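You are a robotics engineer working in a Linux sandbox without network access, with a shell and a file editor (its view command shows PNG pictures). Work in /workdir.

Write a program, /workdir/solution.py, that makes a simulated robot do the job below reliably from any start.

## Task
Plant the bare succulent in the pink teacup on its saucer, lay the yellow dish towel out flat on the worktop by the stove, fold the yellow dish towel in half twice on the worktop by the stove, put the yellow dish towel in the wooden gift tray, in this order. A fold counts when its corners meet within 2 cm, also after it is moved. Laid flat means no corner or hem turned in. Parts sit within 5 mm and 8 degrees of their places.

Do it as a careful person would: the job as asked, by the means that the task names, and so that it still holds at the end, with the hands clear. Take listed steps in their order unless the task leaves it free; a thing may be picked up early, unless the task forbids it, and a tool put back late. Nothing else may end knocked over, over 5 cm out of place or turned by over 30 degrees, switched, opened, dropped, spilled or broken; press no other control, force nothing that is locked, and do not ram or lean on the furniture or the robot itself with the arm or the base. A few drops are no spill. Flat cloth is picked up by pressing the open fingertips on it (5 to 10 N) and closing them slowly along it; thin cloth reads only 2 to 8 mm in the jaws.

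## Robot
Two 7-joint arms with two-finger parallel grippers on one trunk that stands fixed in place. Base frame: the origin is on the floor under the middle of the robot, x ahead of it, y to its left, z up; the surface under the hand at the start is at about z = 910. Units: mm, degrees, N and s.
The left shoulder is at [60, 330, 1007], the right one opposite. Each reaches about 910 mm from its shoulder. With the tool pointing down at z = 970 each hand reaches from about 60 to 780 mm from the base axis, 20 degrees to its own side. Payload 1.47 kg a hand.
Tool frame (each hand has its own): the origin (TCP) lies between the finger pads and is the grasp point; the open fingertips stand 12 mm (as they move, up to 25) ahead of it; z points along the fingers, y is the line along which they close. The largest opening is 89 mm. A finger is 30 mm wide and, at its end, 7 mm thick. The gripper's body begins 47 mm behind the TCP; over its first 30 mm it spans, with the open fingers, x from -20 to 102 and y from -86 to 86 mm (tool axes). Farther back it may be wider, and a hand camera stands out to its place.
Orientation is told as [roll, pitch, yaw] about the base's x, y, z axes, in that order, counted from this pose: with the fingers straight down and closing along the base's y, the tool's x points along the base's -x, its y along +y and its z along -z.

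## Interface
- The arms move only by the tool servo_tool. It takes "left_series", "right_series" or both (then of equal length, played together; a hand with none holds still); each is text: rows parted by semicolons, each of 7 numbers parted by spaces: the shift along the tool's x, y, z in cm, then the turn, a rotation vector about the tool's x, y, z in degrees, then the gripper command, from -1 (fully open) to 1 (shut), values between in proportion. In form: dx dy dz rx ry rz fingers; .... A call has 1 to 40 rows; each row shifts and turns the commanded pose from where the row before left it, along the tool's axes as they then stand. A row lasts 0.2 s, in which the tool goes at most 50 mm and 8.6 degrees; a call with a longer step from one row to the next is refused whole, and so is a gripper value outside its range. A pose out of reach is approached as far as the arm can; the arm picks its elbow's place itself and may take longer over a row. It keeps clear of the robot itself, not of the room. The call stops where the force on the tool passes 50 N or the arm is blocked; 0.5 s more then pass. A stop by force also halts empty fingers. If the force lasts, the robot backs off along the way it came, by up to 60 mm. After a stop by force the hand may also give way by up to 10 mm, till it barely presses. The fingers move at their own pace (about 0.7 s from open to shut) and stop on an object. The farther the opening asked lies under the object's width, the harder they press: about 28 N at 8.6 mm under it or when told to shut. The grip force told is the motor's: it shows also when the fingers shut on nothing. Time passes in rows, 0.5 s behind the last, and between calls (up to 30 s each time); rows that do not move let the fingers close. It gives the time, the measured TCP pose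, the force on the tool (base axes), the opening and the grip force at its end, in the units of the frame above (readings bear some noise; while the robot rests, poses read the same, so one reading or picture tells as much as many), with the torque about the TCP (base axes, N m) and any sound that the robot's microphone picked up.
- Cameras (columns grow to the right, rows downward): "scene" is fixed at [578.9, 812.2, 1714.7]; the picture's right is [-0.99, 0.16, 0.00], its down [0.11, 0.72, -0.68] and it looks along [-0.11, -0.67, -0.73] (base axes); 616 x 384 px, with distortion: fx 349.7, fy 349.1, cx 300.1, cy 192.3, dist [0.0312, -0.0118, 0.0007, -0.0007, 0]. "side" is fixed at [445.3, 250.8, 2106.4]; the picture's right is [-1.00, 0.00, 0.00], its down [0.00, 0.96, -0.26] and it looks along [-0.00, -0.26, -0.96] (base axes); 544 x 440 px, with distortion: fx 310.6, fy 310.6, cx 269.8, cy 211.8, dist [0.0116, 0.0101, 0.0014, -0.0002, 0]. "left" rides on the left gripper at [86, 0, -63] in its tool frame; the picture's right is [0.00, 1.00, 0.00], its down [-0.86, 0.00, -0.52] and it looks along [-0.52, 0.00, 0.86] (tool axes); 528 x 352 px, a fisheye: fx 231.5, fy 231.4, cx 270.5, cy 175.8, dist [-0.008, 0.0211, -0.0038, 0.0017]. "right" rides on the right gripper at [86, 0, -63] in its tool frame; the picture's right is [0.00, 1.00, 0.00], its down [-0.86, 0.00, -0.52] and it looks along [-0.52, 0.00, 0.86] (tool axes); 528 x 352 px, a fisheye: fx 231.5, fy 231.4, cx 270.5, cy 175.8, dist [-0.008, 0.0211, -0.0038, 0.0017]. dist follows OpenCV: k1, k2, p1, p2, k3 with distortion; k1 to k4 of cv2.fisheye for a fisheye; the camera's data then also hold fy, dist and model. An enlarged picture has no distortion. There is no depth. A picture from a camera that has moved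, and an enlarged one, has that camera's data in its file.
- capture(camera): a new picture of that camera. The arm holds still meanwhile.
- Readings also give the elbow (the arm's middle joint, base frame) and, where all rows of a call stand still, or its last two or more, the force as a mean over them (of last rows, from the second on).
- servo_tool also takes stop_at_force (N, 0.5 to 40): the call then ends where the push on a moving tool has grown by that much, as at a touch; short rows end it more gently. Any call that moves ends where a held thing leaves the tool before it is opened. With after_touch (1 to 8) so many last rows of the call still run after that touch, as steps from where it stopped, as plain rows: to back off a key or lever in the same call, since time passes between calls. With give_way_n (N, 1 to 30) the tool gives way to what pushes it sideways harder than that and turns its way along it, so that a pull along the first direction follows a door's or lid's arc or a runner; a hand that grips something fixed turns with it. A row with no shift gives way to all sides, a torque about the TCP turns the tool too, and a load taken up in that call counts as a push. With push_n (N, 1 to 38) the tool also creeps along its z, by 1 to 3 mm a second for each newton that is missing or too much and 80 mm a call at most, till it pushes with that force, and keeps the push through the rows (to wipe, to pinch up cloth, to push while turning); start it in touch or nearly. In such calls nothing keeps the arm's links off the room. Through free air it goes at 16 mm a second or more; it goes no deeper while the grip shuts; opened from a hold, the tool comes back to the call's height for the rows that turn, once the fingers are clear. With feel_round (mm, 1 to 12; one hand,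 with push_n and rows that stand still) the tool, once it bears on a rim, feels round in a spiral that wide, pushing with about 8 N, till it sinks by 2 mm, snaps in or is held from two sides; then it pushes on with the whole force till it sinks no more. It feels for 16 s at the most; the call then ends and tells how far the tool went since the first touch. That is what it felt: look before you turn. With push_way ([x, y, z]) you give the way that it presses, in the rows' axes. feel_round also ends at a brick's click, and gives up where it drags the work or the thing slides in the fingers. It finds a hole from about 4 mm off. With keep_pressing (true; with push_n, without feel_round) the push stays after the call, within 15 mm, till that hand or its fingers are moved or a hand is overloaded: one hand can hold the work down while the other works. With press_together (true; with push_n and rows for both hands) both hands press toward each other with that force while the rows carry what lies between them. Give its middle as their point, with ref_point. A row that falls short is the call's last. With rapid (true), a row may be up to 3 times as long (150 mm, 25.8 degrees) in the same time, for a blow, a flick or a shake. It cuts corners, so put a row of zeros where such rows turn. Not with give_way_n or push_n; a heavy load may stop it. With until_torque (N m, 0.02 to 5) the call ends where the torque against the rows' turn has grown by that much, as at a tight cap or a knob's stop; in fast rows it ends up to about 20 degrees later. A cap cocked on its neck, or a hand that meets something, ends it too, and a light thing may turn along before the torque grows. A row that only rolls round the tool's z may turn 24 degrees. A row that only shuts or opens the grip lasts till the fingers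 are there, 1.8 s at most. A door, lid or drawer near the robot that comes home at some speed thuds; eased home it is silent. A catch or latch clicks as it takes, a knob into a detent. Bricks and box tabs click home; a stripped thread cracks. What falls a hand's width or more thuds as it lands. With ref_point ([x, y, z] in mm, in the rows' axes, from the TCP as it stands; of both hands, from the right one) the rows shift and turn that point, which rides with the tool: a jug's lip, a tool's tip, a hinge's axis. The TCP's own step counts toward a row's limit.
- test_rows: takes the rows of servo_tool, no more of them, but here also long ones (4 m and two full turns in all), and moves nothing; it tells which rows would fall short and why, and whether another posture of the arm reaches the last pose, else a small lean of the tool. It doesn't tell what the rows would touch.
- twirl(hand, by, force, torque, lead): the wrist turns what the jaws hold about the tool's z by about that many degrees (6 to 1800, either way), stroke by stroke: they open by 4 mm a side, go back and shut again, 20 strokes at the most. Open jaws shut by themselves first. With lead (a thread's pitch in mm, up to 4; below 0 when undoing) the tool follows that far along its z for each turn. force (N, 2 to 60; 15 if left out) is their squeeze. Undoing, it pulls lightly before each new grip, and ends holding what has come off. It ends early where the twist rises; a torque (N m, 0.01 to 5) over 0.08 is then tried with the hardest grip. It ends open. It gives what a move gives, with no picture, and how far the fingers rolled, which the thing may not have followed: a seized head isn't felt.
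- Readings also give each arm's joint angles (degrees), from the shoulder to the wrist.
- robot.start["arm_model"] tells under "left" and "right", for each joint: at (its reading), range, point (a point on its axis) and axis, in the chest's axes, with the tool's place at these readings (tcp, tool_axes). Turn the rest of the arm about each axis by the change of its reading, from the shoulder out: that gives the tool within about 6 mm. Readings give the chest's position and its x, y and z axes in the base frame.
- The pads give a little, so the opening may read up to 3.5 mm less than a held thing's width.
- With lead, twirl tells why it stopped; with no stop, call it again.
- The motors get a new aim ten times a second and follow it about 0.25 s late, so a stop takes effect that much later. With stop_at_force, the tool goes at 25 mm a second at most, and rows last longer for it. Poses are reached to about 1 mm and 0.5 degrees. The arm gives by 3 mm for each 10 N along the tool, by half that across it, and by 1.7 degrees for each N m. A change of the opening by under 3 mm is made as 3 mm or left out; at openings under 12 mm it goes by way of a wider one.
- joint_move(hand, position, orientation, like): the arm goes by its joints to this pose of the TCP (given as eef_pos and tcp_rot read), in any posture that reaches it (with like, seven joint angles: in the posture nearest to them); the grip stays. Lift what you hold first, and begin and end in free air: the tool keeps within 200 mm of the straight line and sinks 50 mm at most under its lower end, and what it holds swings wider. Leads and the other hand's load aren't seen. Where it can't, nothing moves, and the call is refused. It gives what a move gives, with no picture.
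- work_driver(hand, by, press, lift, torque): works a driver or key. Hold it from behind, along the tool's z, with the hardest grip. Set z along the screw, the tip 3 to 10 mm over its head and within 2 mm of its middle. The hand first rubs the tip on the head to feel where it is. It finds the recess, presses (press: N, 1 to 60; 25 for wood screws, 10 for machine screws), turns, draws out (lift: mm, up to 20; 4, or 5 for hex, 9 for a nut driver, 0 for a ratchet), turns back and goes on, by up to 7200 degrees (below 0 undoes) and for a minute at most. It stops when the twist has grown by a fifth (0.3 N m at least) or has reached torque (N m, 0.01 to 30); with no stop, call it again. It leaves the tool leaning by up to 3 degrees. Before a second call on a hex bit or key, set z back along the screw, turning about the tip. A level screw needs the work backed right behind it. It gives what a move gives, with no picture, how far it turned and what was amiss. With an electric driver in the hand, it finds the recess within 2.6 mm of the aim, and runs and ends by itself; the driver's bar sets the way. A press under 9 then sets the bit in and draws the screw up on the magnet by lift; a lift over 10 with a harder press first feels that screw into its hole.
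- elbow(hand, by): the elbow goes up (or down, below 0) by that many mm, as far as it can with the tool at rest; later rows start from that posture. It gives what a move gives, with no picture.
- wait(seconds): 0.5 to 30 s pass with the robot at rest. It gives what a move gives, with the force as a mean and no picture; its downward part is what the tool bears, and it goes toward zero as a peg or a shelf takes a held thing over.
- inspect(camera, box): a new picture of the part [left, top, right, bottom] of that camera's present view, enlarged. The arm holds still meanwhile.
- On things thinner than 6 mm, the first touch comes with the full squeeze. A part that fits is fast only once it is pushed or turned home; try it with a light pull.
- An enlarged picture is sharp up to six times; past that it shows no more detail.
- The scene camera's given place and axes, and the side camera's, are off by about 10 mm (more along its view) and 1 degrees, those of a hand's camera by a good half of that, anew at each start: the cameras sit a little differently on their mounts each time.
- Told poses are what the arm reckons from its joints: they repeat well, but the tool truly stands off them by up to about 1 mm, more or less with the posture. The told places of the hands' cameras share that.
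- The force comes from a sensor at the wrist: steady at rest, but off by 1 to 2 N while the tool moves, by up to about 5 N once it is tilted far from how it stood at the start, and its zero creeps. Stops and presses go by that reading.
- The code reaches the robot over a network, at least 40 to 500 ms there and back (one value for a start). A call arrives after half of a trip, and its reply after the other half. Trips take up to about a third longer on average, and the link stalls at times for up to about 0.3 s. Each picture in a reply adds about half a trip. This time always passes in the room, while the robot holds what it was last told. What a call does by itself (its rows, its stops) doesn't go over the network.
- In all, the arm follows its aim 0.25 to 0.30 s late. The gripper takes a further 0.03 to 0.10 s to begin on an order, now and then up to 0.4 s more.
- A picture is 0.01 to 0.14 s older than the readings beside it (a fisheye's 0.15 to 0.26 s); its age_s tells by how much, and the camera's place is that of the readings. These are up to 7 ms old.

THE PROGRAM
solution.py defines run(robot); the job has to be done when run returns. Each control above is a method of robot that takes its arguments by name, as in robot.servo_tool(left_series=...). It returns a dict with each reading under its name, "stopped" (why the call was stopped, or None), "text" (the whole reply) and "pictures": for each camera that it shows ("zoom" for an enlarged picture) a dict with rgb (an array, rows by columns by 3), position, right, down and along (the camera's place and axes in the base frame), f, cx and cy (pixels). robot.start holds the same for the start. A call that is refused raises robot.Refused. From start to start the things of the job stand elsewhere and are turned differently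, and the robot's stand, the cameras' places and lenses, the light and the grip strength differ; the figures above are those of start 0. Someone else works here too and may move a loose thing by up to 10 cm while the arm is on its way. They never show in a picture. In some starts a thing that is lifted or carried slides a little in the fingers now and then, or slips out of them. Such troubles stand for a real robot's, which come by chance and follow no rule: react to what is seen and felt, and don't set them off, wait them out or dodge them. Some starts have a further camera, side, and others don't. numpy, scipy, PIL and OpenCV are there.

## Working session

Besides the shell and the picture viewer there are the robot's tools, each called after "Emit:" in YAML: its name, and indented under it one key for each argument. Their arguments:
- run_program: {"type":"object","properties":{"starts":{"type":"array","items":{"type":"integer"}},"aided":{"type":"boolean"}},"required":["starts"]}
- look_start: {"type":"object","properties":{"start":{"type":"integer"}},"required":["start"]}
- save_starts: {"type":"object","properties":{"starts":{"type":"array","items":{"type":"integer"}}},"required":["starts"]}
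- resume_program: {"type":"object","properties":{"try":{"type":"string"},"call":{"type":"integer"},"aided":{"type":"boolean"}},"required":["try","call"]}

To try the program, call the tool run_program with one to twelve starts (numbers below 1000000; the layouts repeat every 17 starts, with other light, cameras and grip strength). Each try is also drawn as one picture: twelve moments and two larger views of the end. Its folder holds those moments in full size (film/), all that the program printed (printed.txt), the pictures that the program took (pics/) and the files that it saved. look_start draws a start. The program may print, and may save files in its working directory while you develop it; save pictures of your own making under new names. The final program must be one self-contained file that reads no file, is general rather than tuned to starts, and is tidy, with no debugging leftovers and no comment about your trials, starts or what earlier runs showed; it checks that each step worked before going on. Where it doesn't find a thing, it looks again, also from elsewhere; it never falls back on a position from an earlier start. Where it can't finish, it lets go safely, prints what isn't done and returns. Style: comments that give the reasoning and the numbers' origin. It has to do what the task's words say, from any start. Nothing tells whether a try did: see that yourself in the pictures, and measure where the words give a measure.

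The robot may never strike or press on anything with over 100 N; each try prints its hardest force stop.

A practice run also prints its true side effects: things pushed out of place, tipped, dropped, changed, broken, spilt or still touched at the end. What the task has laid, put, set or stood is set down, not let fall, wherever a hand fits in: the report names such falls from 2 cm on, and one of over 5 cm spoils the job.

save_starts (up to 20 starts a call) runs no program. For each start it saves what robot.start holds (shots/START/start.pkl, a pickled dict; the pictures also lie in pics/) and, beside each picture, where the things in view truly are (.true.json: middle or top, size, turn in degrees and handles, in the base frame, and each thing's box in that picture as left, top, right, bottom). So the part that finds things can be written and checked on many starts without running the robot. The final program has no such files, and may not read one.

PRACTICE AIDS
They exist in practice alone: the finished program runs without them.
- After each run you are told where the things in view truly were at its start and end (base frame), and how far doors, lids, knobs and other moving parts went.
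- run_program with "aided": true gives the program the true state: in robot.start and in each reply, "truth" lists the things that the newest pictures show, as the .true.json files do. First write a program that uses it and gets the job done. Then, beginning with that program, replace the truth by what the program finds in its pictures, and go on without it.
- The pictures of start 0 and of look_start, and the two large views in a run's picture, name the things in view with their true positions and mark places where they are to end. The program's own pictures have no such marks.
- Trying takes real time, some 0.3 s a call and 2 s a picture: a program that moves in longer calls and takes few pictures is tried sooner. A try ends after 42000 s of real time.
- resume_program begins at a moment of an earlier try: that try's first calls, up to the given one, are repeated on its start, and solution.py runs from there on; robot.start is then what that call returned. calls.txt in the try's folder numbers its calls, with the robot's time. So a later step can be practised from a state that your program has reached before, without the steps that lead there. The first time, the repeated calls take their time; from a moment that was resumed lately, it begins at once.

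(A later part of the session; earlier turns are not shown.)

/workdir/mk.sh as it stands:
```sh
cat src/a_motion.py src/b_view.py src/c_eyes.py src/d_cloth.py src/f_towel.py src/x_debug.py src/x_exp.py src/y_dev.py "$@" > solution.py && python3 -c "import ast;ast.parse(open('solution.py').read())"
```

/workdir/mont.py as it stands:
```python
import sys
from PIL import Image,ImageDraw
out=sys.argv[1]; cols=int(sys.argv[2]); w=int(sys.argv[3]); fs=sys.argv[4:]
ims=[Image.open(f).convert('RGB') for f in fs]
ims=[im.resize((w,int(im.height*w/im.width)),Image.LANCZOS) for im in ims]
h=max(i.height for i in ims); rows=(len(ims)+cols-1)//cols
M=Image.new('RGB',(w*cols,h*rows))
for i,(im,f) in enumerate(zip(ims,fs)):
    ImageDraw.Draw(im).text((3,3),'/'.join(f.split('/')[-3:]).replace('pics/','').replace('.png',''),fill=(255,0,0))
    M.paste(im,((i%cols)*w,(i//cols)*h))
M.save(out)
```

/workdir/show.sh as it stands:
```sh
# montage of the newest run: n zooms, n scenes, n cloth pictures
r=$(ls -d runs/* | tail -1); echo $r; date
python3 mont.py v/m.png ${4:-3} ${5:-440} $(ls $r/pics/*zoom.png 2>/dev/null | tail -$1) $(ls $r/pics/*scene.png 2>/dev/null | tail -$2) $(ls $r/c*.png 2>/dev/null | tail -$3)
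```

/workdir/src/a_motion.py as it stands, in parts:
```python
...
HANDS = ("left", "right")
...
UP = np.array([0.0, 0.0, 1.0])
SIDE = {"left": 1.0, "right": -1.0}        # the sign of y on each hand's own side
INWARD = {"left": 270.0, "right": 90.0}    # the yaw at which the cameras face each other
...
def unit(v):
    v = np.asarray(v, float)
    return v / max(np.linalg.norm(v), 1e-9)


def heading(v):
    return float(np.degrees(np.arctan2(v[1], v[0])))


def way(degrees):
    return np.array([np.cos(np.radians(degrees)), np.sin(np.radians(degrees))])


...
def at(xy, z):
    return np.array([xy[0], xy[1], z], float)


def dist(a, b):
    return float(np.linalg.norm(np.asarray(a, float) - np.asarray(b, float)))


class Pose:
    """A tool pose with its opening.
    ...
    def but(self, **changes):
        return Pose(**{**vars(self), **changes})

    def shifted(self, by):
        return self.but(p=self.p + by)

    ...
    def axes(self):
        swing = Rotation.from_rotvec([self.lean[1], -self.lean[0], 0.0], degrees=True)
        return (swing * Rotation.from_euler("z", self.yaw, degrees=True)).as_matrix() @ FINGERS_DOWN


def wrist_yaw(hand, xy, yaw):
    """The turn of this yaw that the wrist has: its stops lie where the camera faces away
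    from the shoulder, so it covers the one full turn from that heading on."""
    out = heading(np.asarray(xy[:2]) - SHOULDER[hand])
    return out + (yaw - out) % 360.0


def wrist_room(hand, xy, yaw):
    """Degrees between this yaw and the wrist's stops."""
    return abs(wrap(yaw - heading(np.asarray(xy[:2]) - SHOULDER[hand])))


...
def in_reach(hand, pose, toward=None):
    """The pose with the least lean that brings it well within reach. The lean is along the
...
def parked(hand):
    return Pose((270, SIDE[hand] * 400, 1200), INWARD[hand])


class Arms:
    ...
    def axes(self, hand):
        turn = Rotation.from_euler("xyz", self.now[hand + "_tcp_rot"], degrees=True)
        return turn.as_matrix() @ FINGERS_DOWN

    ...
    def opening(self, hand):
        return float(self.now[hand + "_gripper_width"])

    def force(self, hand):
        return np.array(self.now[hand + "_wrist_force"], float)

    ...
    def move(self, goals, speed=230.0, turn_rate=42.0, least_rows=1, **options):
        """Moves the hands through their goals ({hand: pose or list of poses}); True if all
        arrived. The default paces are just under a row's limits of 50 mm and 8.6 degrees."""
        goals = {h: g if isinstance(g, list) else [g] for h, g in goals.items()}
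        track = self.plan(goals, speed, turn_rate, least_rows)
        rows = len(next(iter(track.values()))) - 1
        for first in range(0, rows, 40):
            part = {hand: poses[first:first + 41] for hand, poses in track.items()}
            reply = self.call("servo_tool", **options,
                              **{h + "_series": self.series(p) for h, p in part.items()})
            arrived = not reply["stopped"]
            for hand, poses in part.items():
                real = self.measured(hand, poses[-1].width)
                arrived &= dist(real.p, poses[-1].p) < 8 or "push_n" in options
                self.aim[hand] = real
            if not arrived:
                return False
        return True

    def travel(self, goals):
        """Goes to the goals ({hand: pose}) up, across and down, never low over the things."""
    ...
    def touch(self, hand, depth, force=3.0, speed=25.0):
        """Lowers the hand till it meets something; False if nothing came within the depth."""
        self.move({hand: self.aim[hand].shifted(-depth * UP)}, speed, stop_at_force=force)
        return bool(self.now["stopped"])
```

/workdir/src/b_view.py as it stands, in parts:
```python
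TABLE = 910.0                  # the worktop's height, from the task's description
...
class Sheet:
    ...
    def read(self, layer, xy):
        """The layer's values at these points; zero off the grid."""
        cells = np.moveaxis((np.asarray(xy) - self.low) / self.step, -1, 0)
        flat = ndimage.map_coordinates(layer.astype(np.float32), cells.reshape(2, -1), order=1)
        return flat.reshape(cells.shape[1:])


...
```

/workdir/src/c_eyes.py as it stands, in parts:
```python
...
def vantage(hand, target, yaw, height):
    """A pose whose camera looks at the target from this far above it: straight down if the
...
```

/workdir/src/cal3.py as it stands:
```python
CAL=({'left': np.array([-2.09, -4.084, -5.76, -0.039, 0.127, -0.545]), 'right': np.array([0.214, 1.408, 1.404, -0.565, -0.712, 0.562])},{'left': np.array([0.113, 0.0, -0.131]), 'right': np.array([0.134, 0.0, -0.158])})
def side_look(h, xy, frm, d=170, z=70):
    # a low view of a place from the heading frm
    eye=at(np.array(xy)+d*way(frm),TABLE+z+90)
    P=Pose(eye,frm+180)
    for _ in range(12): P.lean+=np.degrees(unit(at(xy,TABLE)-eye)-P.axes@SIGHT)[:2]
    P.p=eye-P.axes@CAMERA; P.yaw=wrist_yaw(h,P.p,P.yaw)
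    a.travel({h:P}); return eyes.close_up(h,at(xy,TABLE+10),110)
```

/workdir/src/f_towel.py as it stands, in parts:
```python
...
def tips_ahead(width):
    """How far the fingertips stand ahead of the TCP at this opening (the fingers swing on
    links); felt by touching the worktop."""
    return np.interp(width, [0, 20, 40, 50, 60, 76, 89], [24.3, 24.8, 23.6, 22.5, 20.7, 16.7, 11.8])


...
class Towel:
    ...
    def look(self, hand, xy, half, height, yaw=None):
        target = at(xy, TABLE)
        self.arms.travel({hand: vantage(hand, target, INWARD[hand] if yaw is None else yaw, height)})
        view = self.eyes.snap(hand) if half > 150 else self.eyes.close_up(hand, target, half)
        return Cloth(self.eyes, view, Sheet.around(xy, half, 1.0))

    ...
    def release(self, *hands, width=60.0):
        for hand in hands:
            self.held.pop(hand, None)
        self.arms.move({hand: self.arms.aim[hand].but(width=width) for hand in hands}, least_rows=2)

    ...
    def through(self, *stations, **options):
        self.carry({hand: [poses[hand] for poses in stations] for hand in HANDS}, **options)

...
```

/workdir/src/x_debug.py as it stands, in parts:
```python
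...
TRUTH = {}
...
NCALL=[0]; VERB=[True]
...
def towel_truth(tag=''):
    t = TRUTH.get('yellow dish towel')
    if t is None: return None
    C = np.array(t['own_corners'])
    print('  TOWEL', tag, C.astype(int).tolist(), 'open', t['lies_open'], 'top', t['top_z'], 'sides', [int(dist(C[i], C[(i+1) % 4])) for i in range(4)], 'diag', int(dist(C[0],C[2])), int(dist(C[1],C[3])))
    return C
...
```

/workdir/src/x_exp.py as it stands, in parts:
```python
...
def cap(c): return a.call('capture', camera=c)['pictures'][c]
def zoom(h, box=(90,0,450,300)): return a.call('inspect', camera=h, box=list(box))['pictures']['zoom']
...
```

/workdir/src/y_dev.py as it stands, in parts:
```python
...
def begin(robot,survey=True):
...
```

View /workdir/v/m.png

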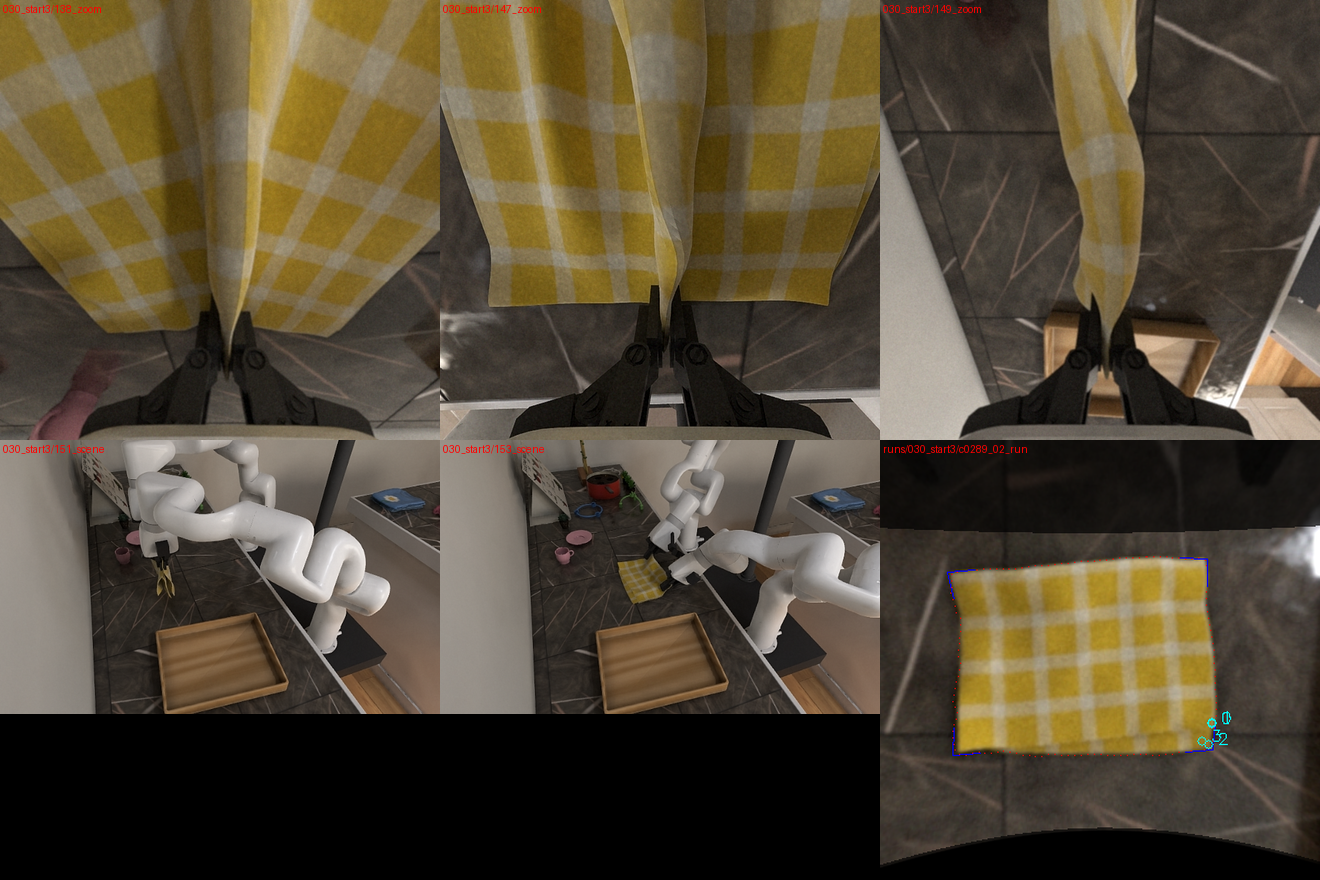

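```bash
cd /workdir && cat > src/e18.py <<'E'
def corners(tag):
    cap('scene'); C=np.array(TRUTH['yellow dish towel']['own_corners'])
    print(tag,'top',C[0,1],C[1,1],'bot',C[3,1],C[2,1],'widths',C[0,1]-C[1,1],C[3,1]-C[2,1],'F',a.force('left')[2],'w',a.opening('left'),'z',TRUTH['yellow dish towel']['top_z'])
def run(robot):
    begin(robot,False)
    h='left'; H=np.array([518,20.]); corners('start')
    a.travel({h:Pose(at(H,TABLE+tips_ahead(88)+25),177,width=88)})
    a.touch(h,35); S=a.aim[h]
    f=lambda w,d:S.but(width=w).shifted(UP*(tips_ahead(w)-tips_ahead(88)-d))
    def go(w0,w1,d): a.move({h:[f(w,d) for w in np.r_[w0,np.linspace(w0,w1,int(abs(w0-w1)/4)+1),w1]]}); corners(f'{w0}>{w1} d{d}')
    go(88,50,6); a.move({h:[f(50,-8),f(88,-8),f(88,-8)]}); corners('up')
    go(88,55,6); go(55,28,6)
    a.move({h:f(28,-4)}); corners('up')
    go(28,0,-4)
    a.move({h:f(0,-30)}); corners('up30')
    a.move({h:f(0,-160)}); corners('up160'); towel_truth()
E
sh mk.sh src/cal3.py src/e18.py
```

```text
(no output)
```

Emit:
resume_program:
  try: "025_start3"
  call: 97
  aided: true

```text
start 3: the program ran to its end; ended at 245 s after 19 calls; force stops 0; side effects: gift towel is still touched; picture: runs/031_start3/film.png
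truly, at the start (base frame, mm): small pink saucer middle [609.0, -307.0, 919.0], turned -119.0 degrees; pink teacup middle [682.0, -174.0, 936.0], turned 177.0 degrees; bare succulent middle [657.0, -434.0, 945.0], turned 106.0 degrees; yellow dish towel middle [588.0, -21.0, 935.0], its own corners [[465.0, 30.0, 925.0], [568.0, 74.0, 912.0], [693.0, -127.0, 911.0], [529.0, 4.0, 932.0]], 20% lying open; worktop by the stove top [510.0, 0.0, 910.0], turned -90.0 degrees; tray top [496.0, 391.0, 917.0], turned -96.0 degrees; green trellis dome middle [308.0, -550.0, 948.0], turned -90.0 degrees; blue trellis hoop middle [526.0, -550.0, 918.0], turned -90.0 degrees; wooden gift tray middle [496.0, 391.0, 930.0], turned -96.0 degrees
truly, at the end (base frame, mm): small pink saucer middle [609.0, -307.0, 919.0], turned -119.0 degrees; pink teacup middle [682.0, -174.0, 936.0], turned 177.0 degrees; bare succulent middle [657.0, -434.0, 945.0], turned 106.0 degrees; yellow dish towel middle [491.0, 14.0, 995.0], its own corners [[560.0, 26.0, 984.0], [550.0, 2.0, 966.0], [559.0, 7.0, 942.0], [544.0, 31.0, 975.0]], 16% lying open; worktop by the stove top [510.0, 0.0, 910.0], turned -90.0 degrees; tray top [496.0, 391.0, 917.0], turned -96.0 degrees; green trellis dome middle [308.0, -550.0, 948.0], turned -90.0 degrees; sweet pea seedling middle [257.0, -670.0, 951.0], turned -90.0 degrees; blue trellis hoop middle [526.0, -550.0, 918.0], turned -90.0 degrees; wooden gift tray middle [496.0, 391.0, 930.0], turned -96.0 degrees; sweet pea seedling middle [257.0, -742.0, 951.0], turned -90.0 degrees; old red saucepan middle [402.0, -675.0, 962.0], turned -90.0 degrees
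cy 50
start top 180.0 -132.0 bot 173.0 -140.0 widths 312.0 313.0 F 0.0 w 88.8 z 918.0
88>50 d6 top 155.0 -111.0 bot 148.0 -119.0 widths 266.0 267.0 F 8.1 w 48.4 z 945.0
up top 159.0 -128.0 bot 152.0 -136.0 widths 287.0 288.0 F 0.3 w 87.6 z 937.0
88>55 d6 top 137.0 -114.0 bot 131.0 -122.0 widths 251.0 253.0 F 7.8 w 54.0 z 948.0
55>28 d6 top 118.0 -96.0 bot 113.0 -104.0 widths 214.0 217.0 F 15.8 w 27.6 z 950.0
up top 118.0 -93.0 bot 113.0 -102.0 widths 211.0 215.0 F 9.5 w 27.2 z 951.0
28>0 d-4 top 109.0 -86.0 bot 110.0 -100.0 widths 195.0 210.0 F 6.0 w 12.7 z 953.0
up30 top 97.0 -79.0 bot 96.0 -97.0 widths 176.0 193.0 F -0.2 w 12.7 z 979.0
up160 top 22.0 1.0 bot 27.0 6.0 widths 21.0 21.0 F -0.4 w 12.7 z 1113.0
  TOWEL  [[560, 22, 984], [551, 1, 966], [559, 6, 942], [544, 27, 975]] open 0.16 top 1113.0 sides [29, 25, 41, 19] diag 44 28
```

```bash
cd /workdir && python3 - <<'E'
s=open('src/a_motion.py').read()
s=s.replace('''                self.aim[hand] = real
            if not arrived:
''','''                # Rows count from the commanded pose, from which a loaded arm stands off.
                loaded = np.linalg.norm(self.force(hand)) > 3 and not options
                self.aim[hand] = poses[-1] if arrived and loaded else real
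            if not arrived:
''')
open('src/a_motion.py','w').write(s)
E
cat > src/e18.py <<'E'
def corners(tag):
    cap('scene'); C=np.array(TRUTH['yellow dish towel']['own_corners'])
    print(tag,'top',C[0,1],C[1,1],'bot',C[3,1],C[2,1],'widths',C[0,1]-C[1,1],C[3,1]-C[2,1],'F',a.force('left')[2],'w',a.opening('left'),'g',a.now['left_grip_force'],'z',TRUTH['yellow dish towel']['top_z'],'t',a.now['clock'])
    return C
def run(robot):
    begin(robot,False)
    h='left'; C=corners('start')
    for off in (0,-4,-8,4,0):
        H=np.array([C[:,0].mean()-15,(C[0,1]+C[1,1])/2-2+off]); print('aim',off,H)
        P=Pose(at(H,TABLE+tips_ahead(88)+25),177,width=88)
        a.travel({h:P}) if a.aim[h].p[2]>1100 else a.move({h:P})
        a.touch(h,35); S=a.aim[h]
        f=lambda w,d:S.but(width=w).shifted(UP*(tips_ahead(w)-tips_ahead(88)-d))
        go=lambda w0,w1,d:[f(w,d) for w in np.r_[w0,np.linspace(w0,w1,int(abs(w0-w1)/5)+1),w1]]
        a.move({h:go(88,26,4)+[f(26,-4)]*2+[f(13,-4),f(0,-4)]}); corners('  shut'); zoom(h)
        a.move({h:[f(26,-4)]*2+go(26,88,2)+[f(88,-20)]}); C=corners('  back')
E
sh mk.sh src/cal3.py src/e18.py
```

```text
(no output)
```

Emit:
resume_program:
  try: "025_start3"
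  call: 97
  aided: true

```text
start 3: the program ran to its end; ended at 318 s after 36 calls; force stops 0; side effects: none; picture: runs/032_start3/film.png
truly, at the start (base frame, mm): small pink saucer middle [609.0, -307.0, 919.0], turned -119.0 degrees; pink teacup middle [682.0, -174.0, 936.0], turned 177.0 degrees; bare succulent middle [657.0, -434.0, 945.0], turned 106.0 degrees; yellow dish towel middle [588.0, -21.0, 935.0], its own corners [[465.0, 30.0, 925.0], [568.0, 74.0, 912.0], [693.0, -127.0, 911.0], [529.0, 4.0, 932.0]], 20% lying open; worktop by the stove top [510.0, 0.0, 910.0], turned -90.0 degrees; tray top [496.0, 391.0, 917.0], turned -96.0 degrees; green trellis dome middle [308.0, -550.0, 948.0], turned -90.0 degrees; blue trellis hoop middle [526.0, -550.0, 918.0], turned -90.0 degrees; wooden gift tray middle [496.0, 391.0, 930.0], turned -96.0 degrees
truly, at the end (base frame, mm): small pink saucer middle [609.0, -307.0, 919.0], turned -119.0 degrees; pink teacup middle [682.0, -174.0, 936.0], turned 177.0 degrees; bare succulent middle [657.0, -434.0, 945.0], turned 106.0 degrees; yellow dish towel middle [450.0, 17.0, 913.0], its own corners [[573.0, 149.0, 911.0], [553.0, -119.0, 913.0], [536.0, -157.0, 911.0], [572.0, 142.0, 911.0]], 51% lying open; worktop by the stove top [510.0, 0.0, 910.0], turned -90.0 degrees; tray top [496.0, 391.0, 917.0], turned -96.0 degrees; green trellis dome middle [308.0, -550.0, 948.0], turned -90.0 degrees; sweet pea seedling middle [257.0, -670.0, 951.0], turned -90.0 degrees; wooden gift tray middle [496.0, 391.0, 930.0], turned -96.0 degrees; blue trellis hoop middle [526.0, -550.0, 918.0], turned -90.0 degrees; sweet pea seedling middle [257.0, -742.0, 951.0], turned -90.0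 degrees; old red saucepan middle [402.0, -675.0, 962.0], turned -90.0 degrees
cy 50
start top 180.0 -132.0 bot 173.0 -140.0 widths 312.0 313.0 F 0.0 w 88.8 g 0.0 z 918.0 t 220.9
aim 0 [520.  22.]
  shut top 133.0 -88.0 bot 133.0 -116.0 widths 221.0 249.0 F 0.3 w 4.8 g 4.7 z 950.0 t 237.4
  back top 162.0 -121.0 bot 161.0 -147.0 widths 283.0 308.0 F 0.3 w 88.3 g 0.0 z 934.0 t 242.9
aim -4 [527.   14.5]
  shut top 118.0 -98.0 bot 119.0 -134.0 widths 216.0 253.0 F -0.2 w 4.3 g 9.4 z 953.0 t 260.1
  back top 148.0 -132.0 bot 149.0 -160.0 widths 280.0 309.0 F 0.3 w 87.6 g 0.1 z 933.0 t 264.8
aim -8 [527.2  -2. ]
  shut top 121.0 -94.0 bot 119.0 -135.0 widths 215.0 254.0 F 1.1 w 3.6 g 10.1 z 950.0 t 283.0
  back top 142.0 -127.0 bot 142.0 -159.0 widths 269.0 301.0 F -0.1 w 87.6 g 0.0 z 932.0 t 287.4
aim 4 [534.    9.5]
  shut top 111.0 -76.0 bot 109.0 -122.0 widths 187.0 231.0 F 3.6 w 4.3 g 27.7 z 954.0 t 297.1
  back top 146.0 -120.0 bot 144.0 -156.0 widths 266.0 300.0 F 0.1 w 87.6 g 0.0 z 932.0 t 301.9
aim 0 [539.5  11. ]
  shut top 117.0 -74.0 bot 110.0 -120.0 widths 191.0 230.0 F 3.4 w 4.3 g 27.6 z 953.0 t 311.6
  back top 149.0 -119.0 bot 142.0 -157.0 widths 268.0 299.0 F 0.0 w 88.1 g 0.0 z 933.0 t 317.5
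```

```bash
cd /workdir && sh show.sh 5 0 0 5 340
```

```text
runs/032_start3
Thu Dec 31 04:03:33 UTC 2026
```

View /workdir/v/m.png

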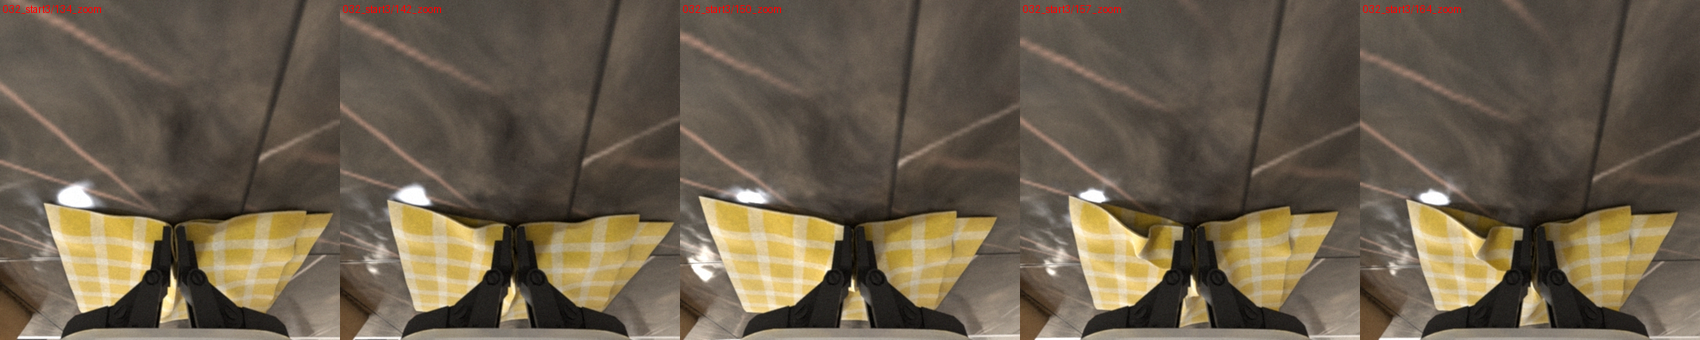

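```bash
cd /workdir && python3 - <<'E'
s=open('src/e18.py').read()
s=s[:s.index('def run')]+'''def run(robot):
    begin(robot,False)
    h='left'; C=corners('start')
    for up in (19,):
        H=np.array([C[:,0].mean()-15,C[:,1].mean()]); print('up',up,H)
        P=Pose(at(H,TABLE+tips_ahead(88)+25),177,width=88)
        a.travel({h:P}) if a.aim[h].p[2]>1100 else a.move({h:P})
        a.touch(h,35); S=a.aim[h]
        f=lambda w,d:S.but(width=w).shifted(UP*(tips_ahead(w)-tips_ahead(88)-d))
        go=lambda w0,w1,d:[f(w,d) for w in np.r_[w0,np.linspace(w0,w1,int(abs(w0-w1)/4)+1),w1]]
        a.move({h:go(88,30,6)}); corners('  hump'); zoom(h)
        a.move({h:[f(30,-3),f(36,-3),f(36,-up)]}); corners('  up'); zoom(h)
        a.move({h:[f(24,-up),f(12,-up),f(0,-up)]}); corners('  shut'); zoom(h)
        a.move({h:f(0,-up-40)}); corners('  lifted'); zoom(h)
        a.move({h:f(0,-165)}); corners('  high'); towel_truth()
'''
open('src/e18.py','w').write(s)
E
sh mk.sh src/cal3.py src/e18.py
```

```text
(no output)
```

Emit:
resume_program:
  try: "025_start3"
  call: 97
  aided: true

```text
start 3: the program ran to its end; ended at 246 s after 17 calls; force stops 0; side effects: gift towel is still touched; picture: runs/033_start3/film.png
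truly, at the start (base frame, mm): small pink saucer middle [609.0, -307.0, 919.0], turned -119.0 degrees; pink teacup middle [682.0, -174.0, 936.0], turned 177.0 degrees; bare succulent middle [657.0, -434.0, 945.0], turned 106.0 degrees; yellow dish towel middle [588.0, -21.0, 935.0], its own corners [[465.0, 30.0, 925.0], [568.0, 74.0, 912.0], [693.0, -127.0, 911.0], [529.0, 4.0, 932.0]], 20% lying open; worktop by the stove top [510.0, 0.0, 910.0], turned -90.0 degrees; tray top [496.0, 391.0, 917.0], turned -96.0 degrees; green trellis dome middle [308.0, -550.0, 948.0], turned -90.0 degrees; blue trellis hoop middle [526.0, -550.0, 918.0], turned -90.0 degrees; wooden gift tray middle [496.0, 391.0, 930.0], turned -96.0 degrees
truly, at the end (base frame, mm): small pink saucer middle [609.0, -307.0, 919.0], turned -119.0 degrees; pink teacup middle [682.0, -174.0, 936.0], turned 177.0 degrees; bare succulent middle [657.0, -434.0, 945.0], turned 106.0 degrees; yellow dish towel middle [482.0, 22.0, 974.0], its own corners [[553.0, 57.0, 953.0], [558.0, 3.0, 952.0], [592.0, 18.0, 943.0], [595.0, 18.0, 947.0]], 21% lying open; worktop by the stove top [510.0, 0.0, 910.0], turned -90.0 degrees; tray top [496.0, 391.0, 917.0], turned -96.0 degrees; green trellis dome middle [308.0, -550.0, 948.0], turned -90.0 degrees; sweet pea seedling middle [257.0, -670.0, 951.0], turned -90.0 degrees; blue trellis hoop middle [526.0, -550.0, 918.0], turned -90.0 degrees; wooden gift tray middle [496.0, 391.0, 930.0], turned -96.0 degrees; sweet pea seedling middle [257.0, -742.0, 951.0], turned -90.0 degrees; old red saucepan middle [402.0, -675.0, 962.0], turned -90.0 degrees
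cy 50
start top 180.0 -132.0 bot 173.0 -140.0 widths 312.0 313.0 F 0.0 w 88.8 g 0.0 z 918.0 t 220.9
up 19 [520.   20.2]
  hump top 143.0 -99.0 bot 137.0 -108.0 widths 242.0 245.0 F 10.3 w 29.3 g 2.6 z 947.0 t 230.6
  up top 150.0 -101.0 bot 143.0 -109.0 widths 251.0 252.0 F 0.3 w 36.0 g 0.2 z 946.0 t 232.2
  shut top 150.0 -102.0 bot 144.0 -109.0 widths 252.0 253.0 F 0.4 w 4.1 g 5.1 z 952.0 t 243.2
  lifted top 121.0 -82.0 bot 125.0 -95.0 widths 203.0 220.0 F -0.1 w 4.1 g 5.7 z 991.0 t 244.2
  high top 57.0 5.0 bot 23.0 25.0 widths 52.0 -2.0 F -0.4 w 4.1 g 5.6 z 1096.0 t 245.6
  TOWEL  [[555, 57, 952], [560, 5, 952], [593, 25, 944], [595, 23, 947]] open 0.21 top 1096.0 sides [52, 39, 4, 52] diag 50 39
```

```bash
cd /workdir && sh show.sh 4 0 0 4 420
```

```text
runs/033_start3
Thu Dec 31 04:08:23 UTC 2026
```

View /workdir/v/m.png

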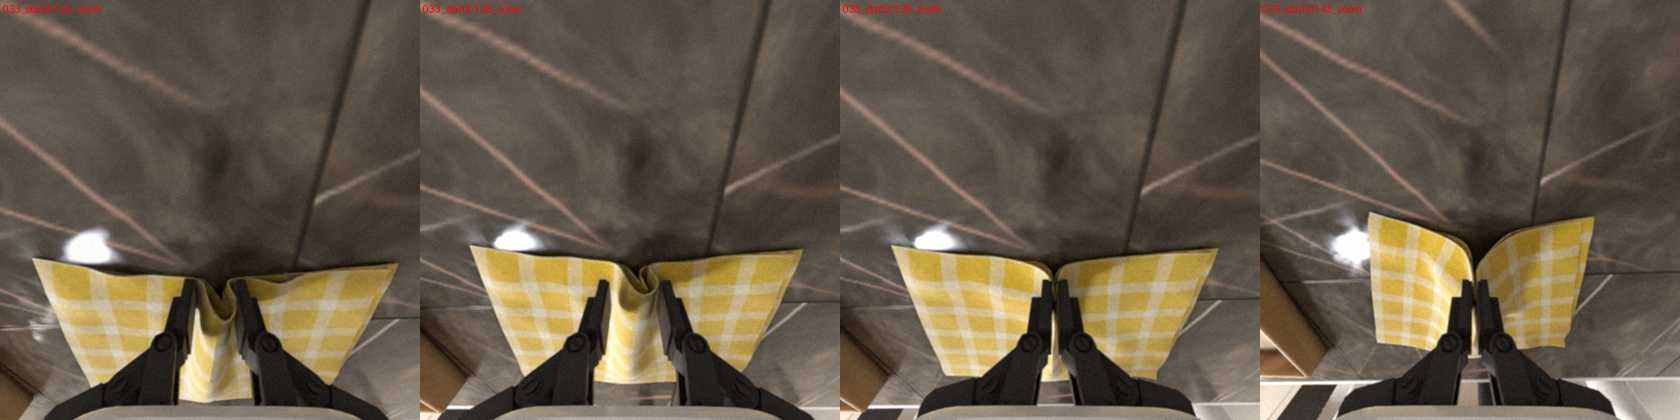

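```bash
cd /workdir && cat > src/e17.py <<'E'
def gather(poses, up=19):
    a.travel({h:p.but(width=88).shifted(-tips_ahead(88)*p.axes[:,2]+25*UP) for h,p in poses.items()})
    for h in poses: a.touch(h,35)
    S={h:a.aim[h] for h in poses}
    f=lambda h,w,d:S[h].but(width=w).shifted(-S[h].axes[:,2]*(tips_ahead(w)-tips_ahead(88))-UP*d)
    steps=[(w,6) for w in np.r_[88,np.linspace(88,30,15),30]]+[(30,-3),(36,-3),(36,-up),(24,-up),(12,-up),(0,-up)]
    a.move({h:[f(h,*s) for s in steps] for h in poses})
    for h in poses: tw.held[h]=0
    print('  GATHER',[(h,a.opening(h)) for h in poses]); cap('scene'); towel_truth()
def laydown(half,end_mid,span,yaws,apart=10,lean=45):
    d=way(180)
    def st(c,z,l=0): return {h:Pose(at(c+SIDE[h]*span/2*way(90),TABLE+z),yaws[h],-l*d-SIDE[h]*way(90)*apart,0) for h in HANDS}
    start=end_mid-d*(half+60)
    tw.through(st(start,half+45),speed=150); cap('scene'); towel_truth('top')
    tw.through(st(start+d*40,half+5,lean*.2),st(end_mid-d*50,55,lean),st(end_mid,30,lean),speed=120); cap('scene'); towel_truth('down'); print('#',NCALL[0])
    tw.release(*HANDS,width=26)
    a.move({h:a.aim[h].shifted(at(d*40,30)) for h in HANDS},speed=100)
    a.move({h:a.aim[h].shifted(at(d*0,100)) for h in HANDS})
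    a.travel({h:parked(h) for h in HANDS})
def fold1():
    cap('scene'); C=towel_truth()[:,:2]
    E={'left':(C[0]+C[3])/2+[5,6],'right':(C[1]+C[2])/2+[5,0]}; u=unit(E['left']-E['right'])
    gather({h:Pose(at(E[h]-SIDE[h]*16*u,TABLE),wrist_yaw(h,E[h],heading(-SIDE[h]*u))) for h in HANDS}); zoom('left'); zoom('right')
    span=dist(a.aim['left'].p,a.aim['right'].p)
    tw.through({h:a.aim[h].shifted(UP*225) for h in HANDS},speed=150)
    laydown(225,np.array([320.,30]),span,INWARD,0)
def fold2():
    c=tw.look('left',(420,tw.middle),250,350,180); C=towel_truth()[:,:2]
    m=C.mean(0); v=unit(C[0]+C[3]-C[1]-C[2]); n=np.array([v[1],-v[0]]); M=c.sheet.xy[c.mask]-m; s=M[abs(M@v)<30]@n
    a.travel({'left':parked('left')})
    H=m+n*((C-m).dot(n).min()-15); Cc=m+n*(s.min()+15)
    gather({'left':Pose(at(H,TABLE),heading(n))})
    L=a.aim['left']; a.move({'left':L.but(lean=25*way(255),p=L.p-at(10*way(255),0))})
    gather({'right':Pose(at(Cc+3*n,TABLE),heading(n)+180,10*n)}); zoom('right')
    S={h:a.aim[h] for h in HANDS}; span=dist(S['left'].p[:2]+10*way(255),S['right'].p[:2])-2; mid=(H+Cc)/2; h0=heading(n)
    def st(z,s):
        hd=h0+s*(90-h0); c=mid+s*(np.array([540,30])-mid)
        ln={'right':way(hd)*10,'left':25*way(255)*(1-s)-way(90)*10*s}
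        return {h:S[h].but(p=at(c+SIDE[h]*span/2*way(hd),TABLE+z),lean=ln[h],yaw=S[h].yaw+hd-h0) for h in HANDS}
    tw.through(st(120,0),*[st(203,s) for s in np.linspace(0,1,7)],speed=150)
    laydown(158,np.array([360.,30]),span,{h:a.aim[h].yaw for h in HANDS})
    print('#',NCALL[0]); c=tw.look('left',(420,tw.middle),200,280,180); C=towel_truth()[:,:2]
E
cat > src/e19.py <<'E'
def run(robot):
    begin(robot,False); fold1(); print('#',NCALL[0]); fold2()
E
sh mk.sh src/cal3.py src/e17.py src/e19.py
```

```text
(no output)
```

Emit:
resume_program:
  try: "021_start3"
  call: 80
  aided: true

```text
start 3: the program ran to its end; ended at 285 s after 41 calls; force stops 0; side effects: none; picture: runs/034_start3/film.png
truly, at the start (base frame, mm): small pink saucer middle [609.0, -307.0, 919.0], turned -119.0 degrees; pink teacup middle [682.0, -174.0, 936.0], turned 177.0 degrees; bare succulent middle [657.0, -434.0, 945.0], turned 106.0 degrees; yellow dish towel middle [588.0, -21.0, 935.0], its own corners [[465.0, 30.0, 925.0], [568.0, 74.0, 912.0], [693.0, -127.0, 911.0], [529.0, 4.0, 932.0]], 20% lying open; worktop by the stove top [510.0, 0.0, 910.0], turned -90.0 degrees; tray top [496.0, 391.0, 917.0], turned -96.0 degrees; green trellis dome middle [308.0, -550.0, 948.0], turned -90.0 degrees; blue trellis hoop middle [526.0, -550.0, 918.0], turned -90.0 degrees; wooden gift tray middle [496.0, 391.0, 930.0], turned -96.0 degrees
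truly, at the end (base frame, mm): small pink saucer middle [609.0, -307.0, 919.0], turned -119.0 degrees; pink teacup middle [682.0, -174.0, 936.0], turned 177.0 degrees; bare succulent middle [657.0, -434.0, 945.0], turned 106.0 degrees; yellow dish towel middle [457.0, 5.0, 924.0], its own corners [[514.0, 134.0, 913.0], [514.0, 139.0, 915.0], [566.0, -37.0, 911.0], [555.0, 1.0, 919.0]], 28% lying open; worktop by the stove top [510.0, 0.0, 910.0], turned -90.0 degrees; tray top [496.0, 391.0, 917.0], turned -96.0 degrees; green trellis dome middle [308.0, -550.0, 948.0], turned -90.0 degrees; sweet pea seedling middle [257.0, -670.0, 951.0], turned -90.0 degrees; blue trellis hoop middle [526.0, -550.0, 918.0], turned -90.0 degrees; wooden gift tray middle [496.0, 391.0, 930.0], turned -96.0 degrees; sweet pea seedling middle [257.0, -742.0, 951.0], turned -90.0 degrees; old red saucepan middle [402.0, -675.0, 962.0], turned -90.0 degrees
cy 50
  TOWEL  [[694, 182, 911], [694, -104, 913], [248, -118, 915], [245, 197, 912]] open 0.98 top 929.0 sides [286, 446, 315, 449] diag 537 540
  GATHER [('left', 2.4), ('right', 2.4)]
  TOWEL  [[669, 203, 911], [669, -105, 914], [278, -118, 915], [275, 198, 911]] open 0.87 top 947.0 sides [308, 391, 316, 394] diag 505 497
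  TOWEL top [[618, 184, 946], [618, -116, 949], [601, -125, 947], [617, 187, 947]] open 0.08 top 1172.0 sides [300, 19, 312, 3] diag 309 303
  TOWEL down [[546, 191, 912], [546, -120, 917], [545, -128, 911], [546, 187, 911]] open 0.51 top 933.0 sides [311, 10, 315, 4] diag 319 307
# 13
# 17
  TOWEL  [[546, 191, 912], [547, -120, 917], [545, -128, 911], [546, 187, 911]] open 0.53 top 917.0 sides [311, 10, 315, 4] diag 319 307
  GATHER [('left', 3.6)]
  TOWEL  [[561, 158, 912], [560, -92, 917], [560, -101, 911], [561, 155, 911]] open 0.47 top 951.0 sides [250, 10, 256, 3] diag 259 247
  GATHER [('right', 4.3)]
  TOWEL  [[550, 160, 912], [543, -103, 916], [541, -112, 911], [549, 157, 911]] open 0.44 top 952.0 sides [263, 10, 269, 3] diag 272 260
  TOWEL top [[576, 128, 950], [577, 134, 951], [582, 18, 911], [552, 34, 911]] open 0.12 top 1107.0 sides [6, 122, 34, 104] diag 116 110
  TOWEL down [[513, 134, 914], [513, 139, 916], [566, -37, 911], [555, 1, 919]] open 0.27 top 954.0 sides [5, 183, 40, 139] diag 179 144
# 35
# 39
  TOWEL  [[514, 134, 913], [514, 139, 915], [566, -37, 911], [555, 1, 919]] open 0.28 top 954.0 sides [5, 183, 40, 139] diag 178 144
```

```bash
cd /workdir && sh show.sh 3 0 2 5 340
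```

```text
runs/034_start3
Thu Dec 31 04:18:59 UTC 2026
```

View /workdir/v/m.png

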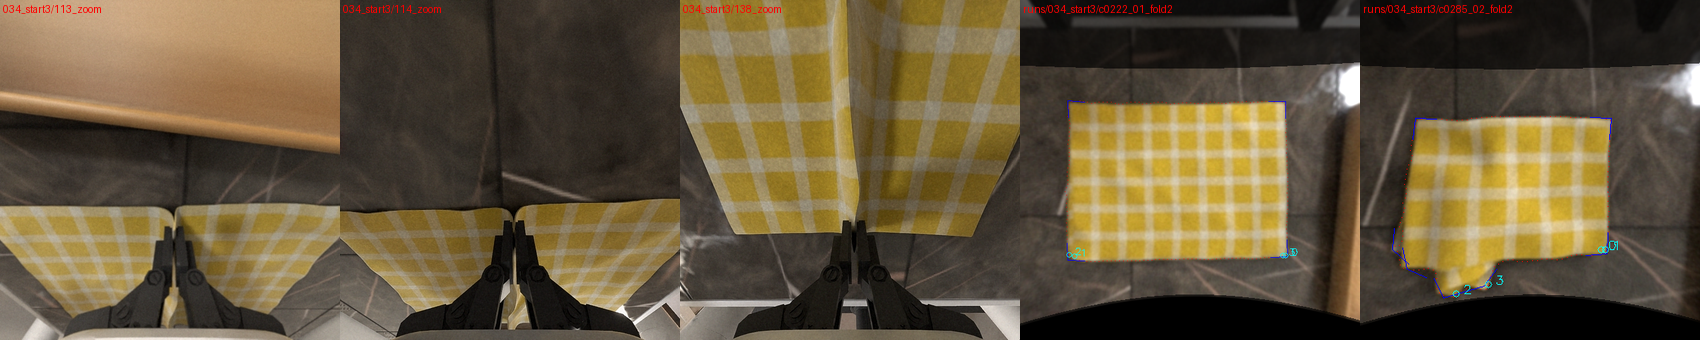

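```bash
cd /workdir && sed -n '123,127p' runs/030_start3/calls.txt; cat > src/e20.py <<'E'
def on_tip(tip, yaw, lean, w, n):
    # the pose whose lower fingertip (outer edge) lies at tip; n is the level way the tool points
    P=Pose(tip,yaw,lean,w); e=P.axes[:,1]*-np.sign(P.axes[:2,1]@n)
    return P.but(p=tip-tips_ahead(w)*P.axes[:,2]-(w/2+7)*e)
def hump(h, edge, inward, to=48):
    n=way(inward); yaw=inward if wrist_room(h,edge,inward)>wrist_room(h,edge,inward+180) else inward+180
    P=in_reach(h,Pose(at(edge+15*n,TABLE+30),wrist_yaw(h,edge,yaw),width=88))
    a.travel({h:P.shifted(-tips_ahead(88)*P.axes[:,2])}); a.touch(h,40); S=a.aim[h]
    f=lambda w,d:S.but(width=w).shifted(-S.axes[:,2]*(tips_ahead(w)-tips_ahead(88))-UP*d)
    a.move({h:[f(w,6) for w in np.r_[88,np.linspace(88,to,11),to]]+[f(to,-3),f(to+10,-3),f(to+10,-50)]})
def spatula(h, edge, inward, lean=45, w=60, depth=22):
    n=way(inward); yaw=wrist_yaw(h,edge,inward+SIDE[h]*90)
    T=lambda s,z,w=w:on_tip(at(edge+s*n,TABLE+z),yaw,lean*n,w,n)
    a.move({h:[T(-25,60),T(-20,12)]}); a.touch(h,22,2.0); z=a.aim[h].p[2]-T(0,0).p[2]+1.0; print('  tip z',z); zoom(h)
    a.move({h:[T(-20,z),T(depth,z)]},speed=60); zoom(h)
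    a.move({h:[T(depth,z+2,v) for v in np.linspace(w,0,6)[1:]]}); zoom(h); print('  SPATULA',a.opening(h)); tw.held[h]=0
    return yaw
E
cat > src/e21.py <<'E'
def run(robot):
    begin(robot,False); h='left'
    c=tw.look(h,(420,tw.middle),200,280,180); towel_truth()
    M=c.sheet.xy[c.mask]; y=M[:,1].mean(); edge=np.array([M[abs(M[:,1]-y)<20][:,0].min()+4,y]); print(edge)
    hump(h,edge,0); zoom(h); towel_truth('hump')
    yaw=spatula(h,edge,0); towel_truth('grip'); print('#',NCALL[0]); VERB[0]=True
    n=way(0); T=lambda x,y,z,l,dy=0,w=0:on_tip(np.array([x,y,z]),yaw+dy,l*way(dy),w,way(dy))
    a.move({h:[T(edge[0]+60,y,TABLE+110,45),T(edge[0]+110,y,TABLE+230,45)]},speed=150); cap('scene'); towel_truth('hang'); zoom(h)
    t=np.array(TRUTH['tray']['top']); dy=TRUTH['tray']['yaw']%180; u=way(dy)
    Q=lambda s,z,l,w=0:T(*(t[:2]+s*u),917+z,l,dy,w)
    a.move({h:[Q(110,225,45)]},speed=150)
    a.move({h:[Q(95,150,45),Q(-20,40,30),Q(-55,8,22)]},speed=100); cap('scene'); towel_truth('down'); zoom(h)
    a.move({h:[Q(-55,8,22,25),Q(-55,8,22,25),Q(-75,22,15,25),Q(-80,80,15,25)]},speed=80)
    a.travel({h:vantage(h,t,180,280)}); zoom(h); cap('scene'); towel_truth('end')
E
sh mk.sh src/cal3.py src/e20.py src/e21.py
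```

```text
123 278.4 s servo_tool
124 279.6 s servo_tool
125 285.8 s servo_tool
126 289.0 s servo_tool
127 289.1 s capture
```

Emit:
resume_program:
  try: "030_start3"
  call: 125
  aided: true

```text
start 3: the program ran to its end; ended at 321 s after 24 calls; force stops 0; side effects: none; picture: runs/035_start3/film.png
truly, at the start (base frame, mm): small pink saucer middle [609.0, -307.0, 919.0], turned -119.0 degrees; pink teacup middle [682.0, -174.0, 936.0], turned 177.0 degrees; bare succulent middle [657.0, -434.0, 945.0], turned 106.0 degrees; yellow dish towel middle [588.0, -21.0, 935.0], its own corners [[465.0, 30.0, 925.0], [568.0, 74.0, 912.0], [693.0, -127.0, 911.0], [529.0, 4.0, 932.0]], 20% lying open; worktop by the stove top [510.0, 0.0, 910.0], turned -90.0 degrees; tray top [496.0, 391.0, 917.0], turned -96.0 degrees; green trellis dome middle [308.0, -550.0, 948.0], turned -90.0 degrees; blue trellis hoop middle [526.0, -550.0, 918.0], turned -90.0 degrees; wooden gift tray middle [496.0, 391.0, 930.0], turned -96.0 degrees
truly, at the end (base frame, mm): small pink saucer middle [609.0, -307.0, 919.0], turned -119.0 degrees; pink teacup middle [682.0, -174.0, 936.0], turned 177.0 degrees; bare succulent middle [657.0, -434.0, 945.0], turned 106.0 degrees; yellow dish towel middle [500.0, 409.0, 934.0], its own corners [[468.0, 499.0, 923.0], [421.0, 450.0, 918.0], [529.0, 316.0, 923.0], [518.0, 318.0, 931.0]], 20% lying open; worktop by the stove top [510.0, 0.0, 910.0], turned -90.0 degrees; tray top [496.0, 391.0, 917.0], turned -96.0 degrees; wooden gift tray middle [496.0, 391.0, 930.0], turned -96.0 degrees; green trellis dome middle [308.0, -550.0, 948.0], turned -90.0 degrees; sweet pea seedling middle [257.0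, -670.0, 951.0], turned -90.0 degrees; blue trellis hoop middle [526.0, -550.0, 918.0], turned -90.0 degrees; sweet pea seedling middle [257.0, -742.0, 951.0], turned -90.0 degrees; old red saucepan middle [402.0, -675.0, 962.0], turned -90.0 degrees
cy 50
  TOWEL  [[478, 152, 911], [477, 152, 919], [497, 149, 912], [494, 143, 911]] open 0.28 top 933.0 sides [8, 21, 6, 18] diag 19 20
[333.  37.]
  TOWEL hump [[476, 153, 911], [474, 153, 917], [494, 151, 912], [492, 144, 911]] open 0.26 top 936.0 sides [6, 20, 7, 18] diag 18 21
  tip z 0.9999387255361398
  SPATULA 10.8
  TOWEL grip [[488, 154, 911], [481, 149, 918], [506, 151, 913], [504, 145, 911]] open 0.26 top 940.0 sides [11, 25, 6, 18] diag 18 24
# 13
#14 t308.8 rt25  l:[ 430.4   36.7 1161.9] y90 l[45. -0.] F[-0.3  0.  -0.5] w10.4 g25 j7 -21 el1297  
  TOWEL hang [[446, 70, 965], [448, 82, 994], [468, 81, 959], [470, 67, 959]] open 0.1 top 1156.0 sides [31, 40, 14, 24] diag 25 43
#17 t313.2 rt36  l:[ 506.4  488.5 1164.1] y174 l[ 5. 45.] F[-0.4  0.3  0. ] w10.4 g25 j7 4 el1304  
#18 t316.8 rt29  l:[489.2 332.4 951.4] y174 l[ 2. 22.] F[0.3 0.7 2.1] w10.8 g26 j7 18 el1304  
  TOWEL down [[474, 495, 947], [422, 448, 918], [530, 315, 923], [520, 316, 922]] open 0.19 top 982.0 sides [75, 171, 10, 186] diag 190 164
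#21 t319.2 rt19  l:[ 489.1  324.1 1025. ] y174 l[ 1. 15.] F[-0.2  0.  -0.2] w24.4 g0 j7 11 el1304  
#22 t321.1 rt3  l:[ 428.3  390.7 1112.7] y180 l[15.  0.] F[-0.5  0.3  0.1] w88.8 g0 j7 7 el1268  
  TOWEL end [[468, 499, 923], [421, 450, 918], [529, 316, 923], [518, 318, 931]] open 0.2 top 974.0 sides [68, 172, 13, 187] diag 192 164
```

```bash
cd /workdir && sh show.sh 7 3 0 5 360; head -12 $(ls -d runs/* | tail -1)/printed.txt | cut -c1-200
```

```text
runs/035_start3
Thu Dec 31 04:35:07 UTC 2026
cy 50
  TOWEL  [[478, 152, 911], [477, 152, 919], [497, 149, 912], [494, 143, 911]] open 0.28 top 933.0 sides [8, 21, 6, 18] diag 19 20
[333.  37.]
  TOWEL hump [[476, 153, 911], [474, 153, 917], [494, 151, 912], [492, 144, 911]] open 0.26 top 936.0 sides [6, 20, 7, 18] diag 18 21
  tip z 0.9999387255361398
  SPATULA 10.8
  TOWEL grip [[488, 154, 911], [481, 149, 918], [506, 151, 913], [504, 145, 911]] open 0.26 top 940.0 sides [11, 25, 6, 18] diag 18 24
# 13
#14 t308.8 rt25  l:[ 430.4   36.7 1161.9] y90 l[45. -0.] F[-0.3  0.  -0.5] w10.4 g25 j7 -21 el1297  
  TOWEL hang [[446, 70, 965], [448, 82, 994], [468, 81, 959], [470, 67, 959]] open 0.1 top 1156.0 sides [31, 40, 14, 24] diag 25 43
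#17 t313.2 rt36  l:[ 506.4  488.5 1164.1] y174 l[ 5. 45.] F[-0.4  0.3  0. ] w10.4 g25 j7 4 el1304  
#18 t316.8 rt29  l:[489.2 332.4 951.4] y174 l[ 2. 22.] F[0.3 0.7 2.1] w10.8 g26 j7 18 el1304  
```

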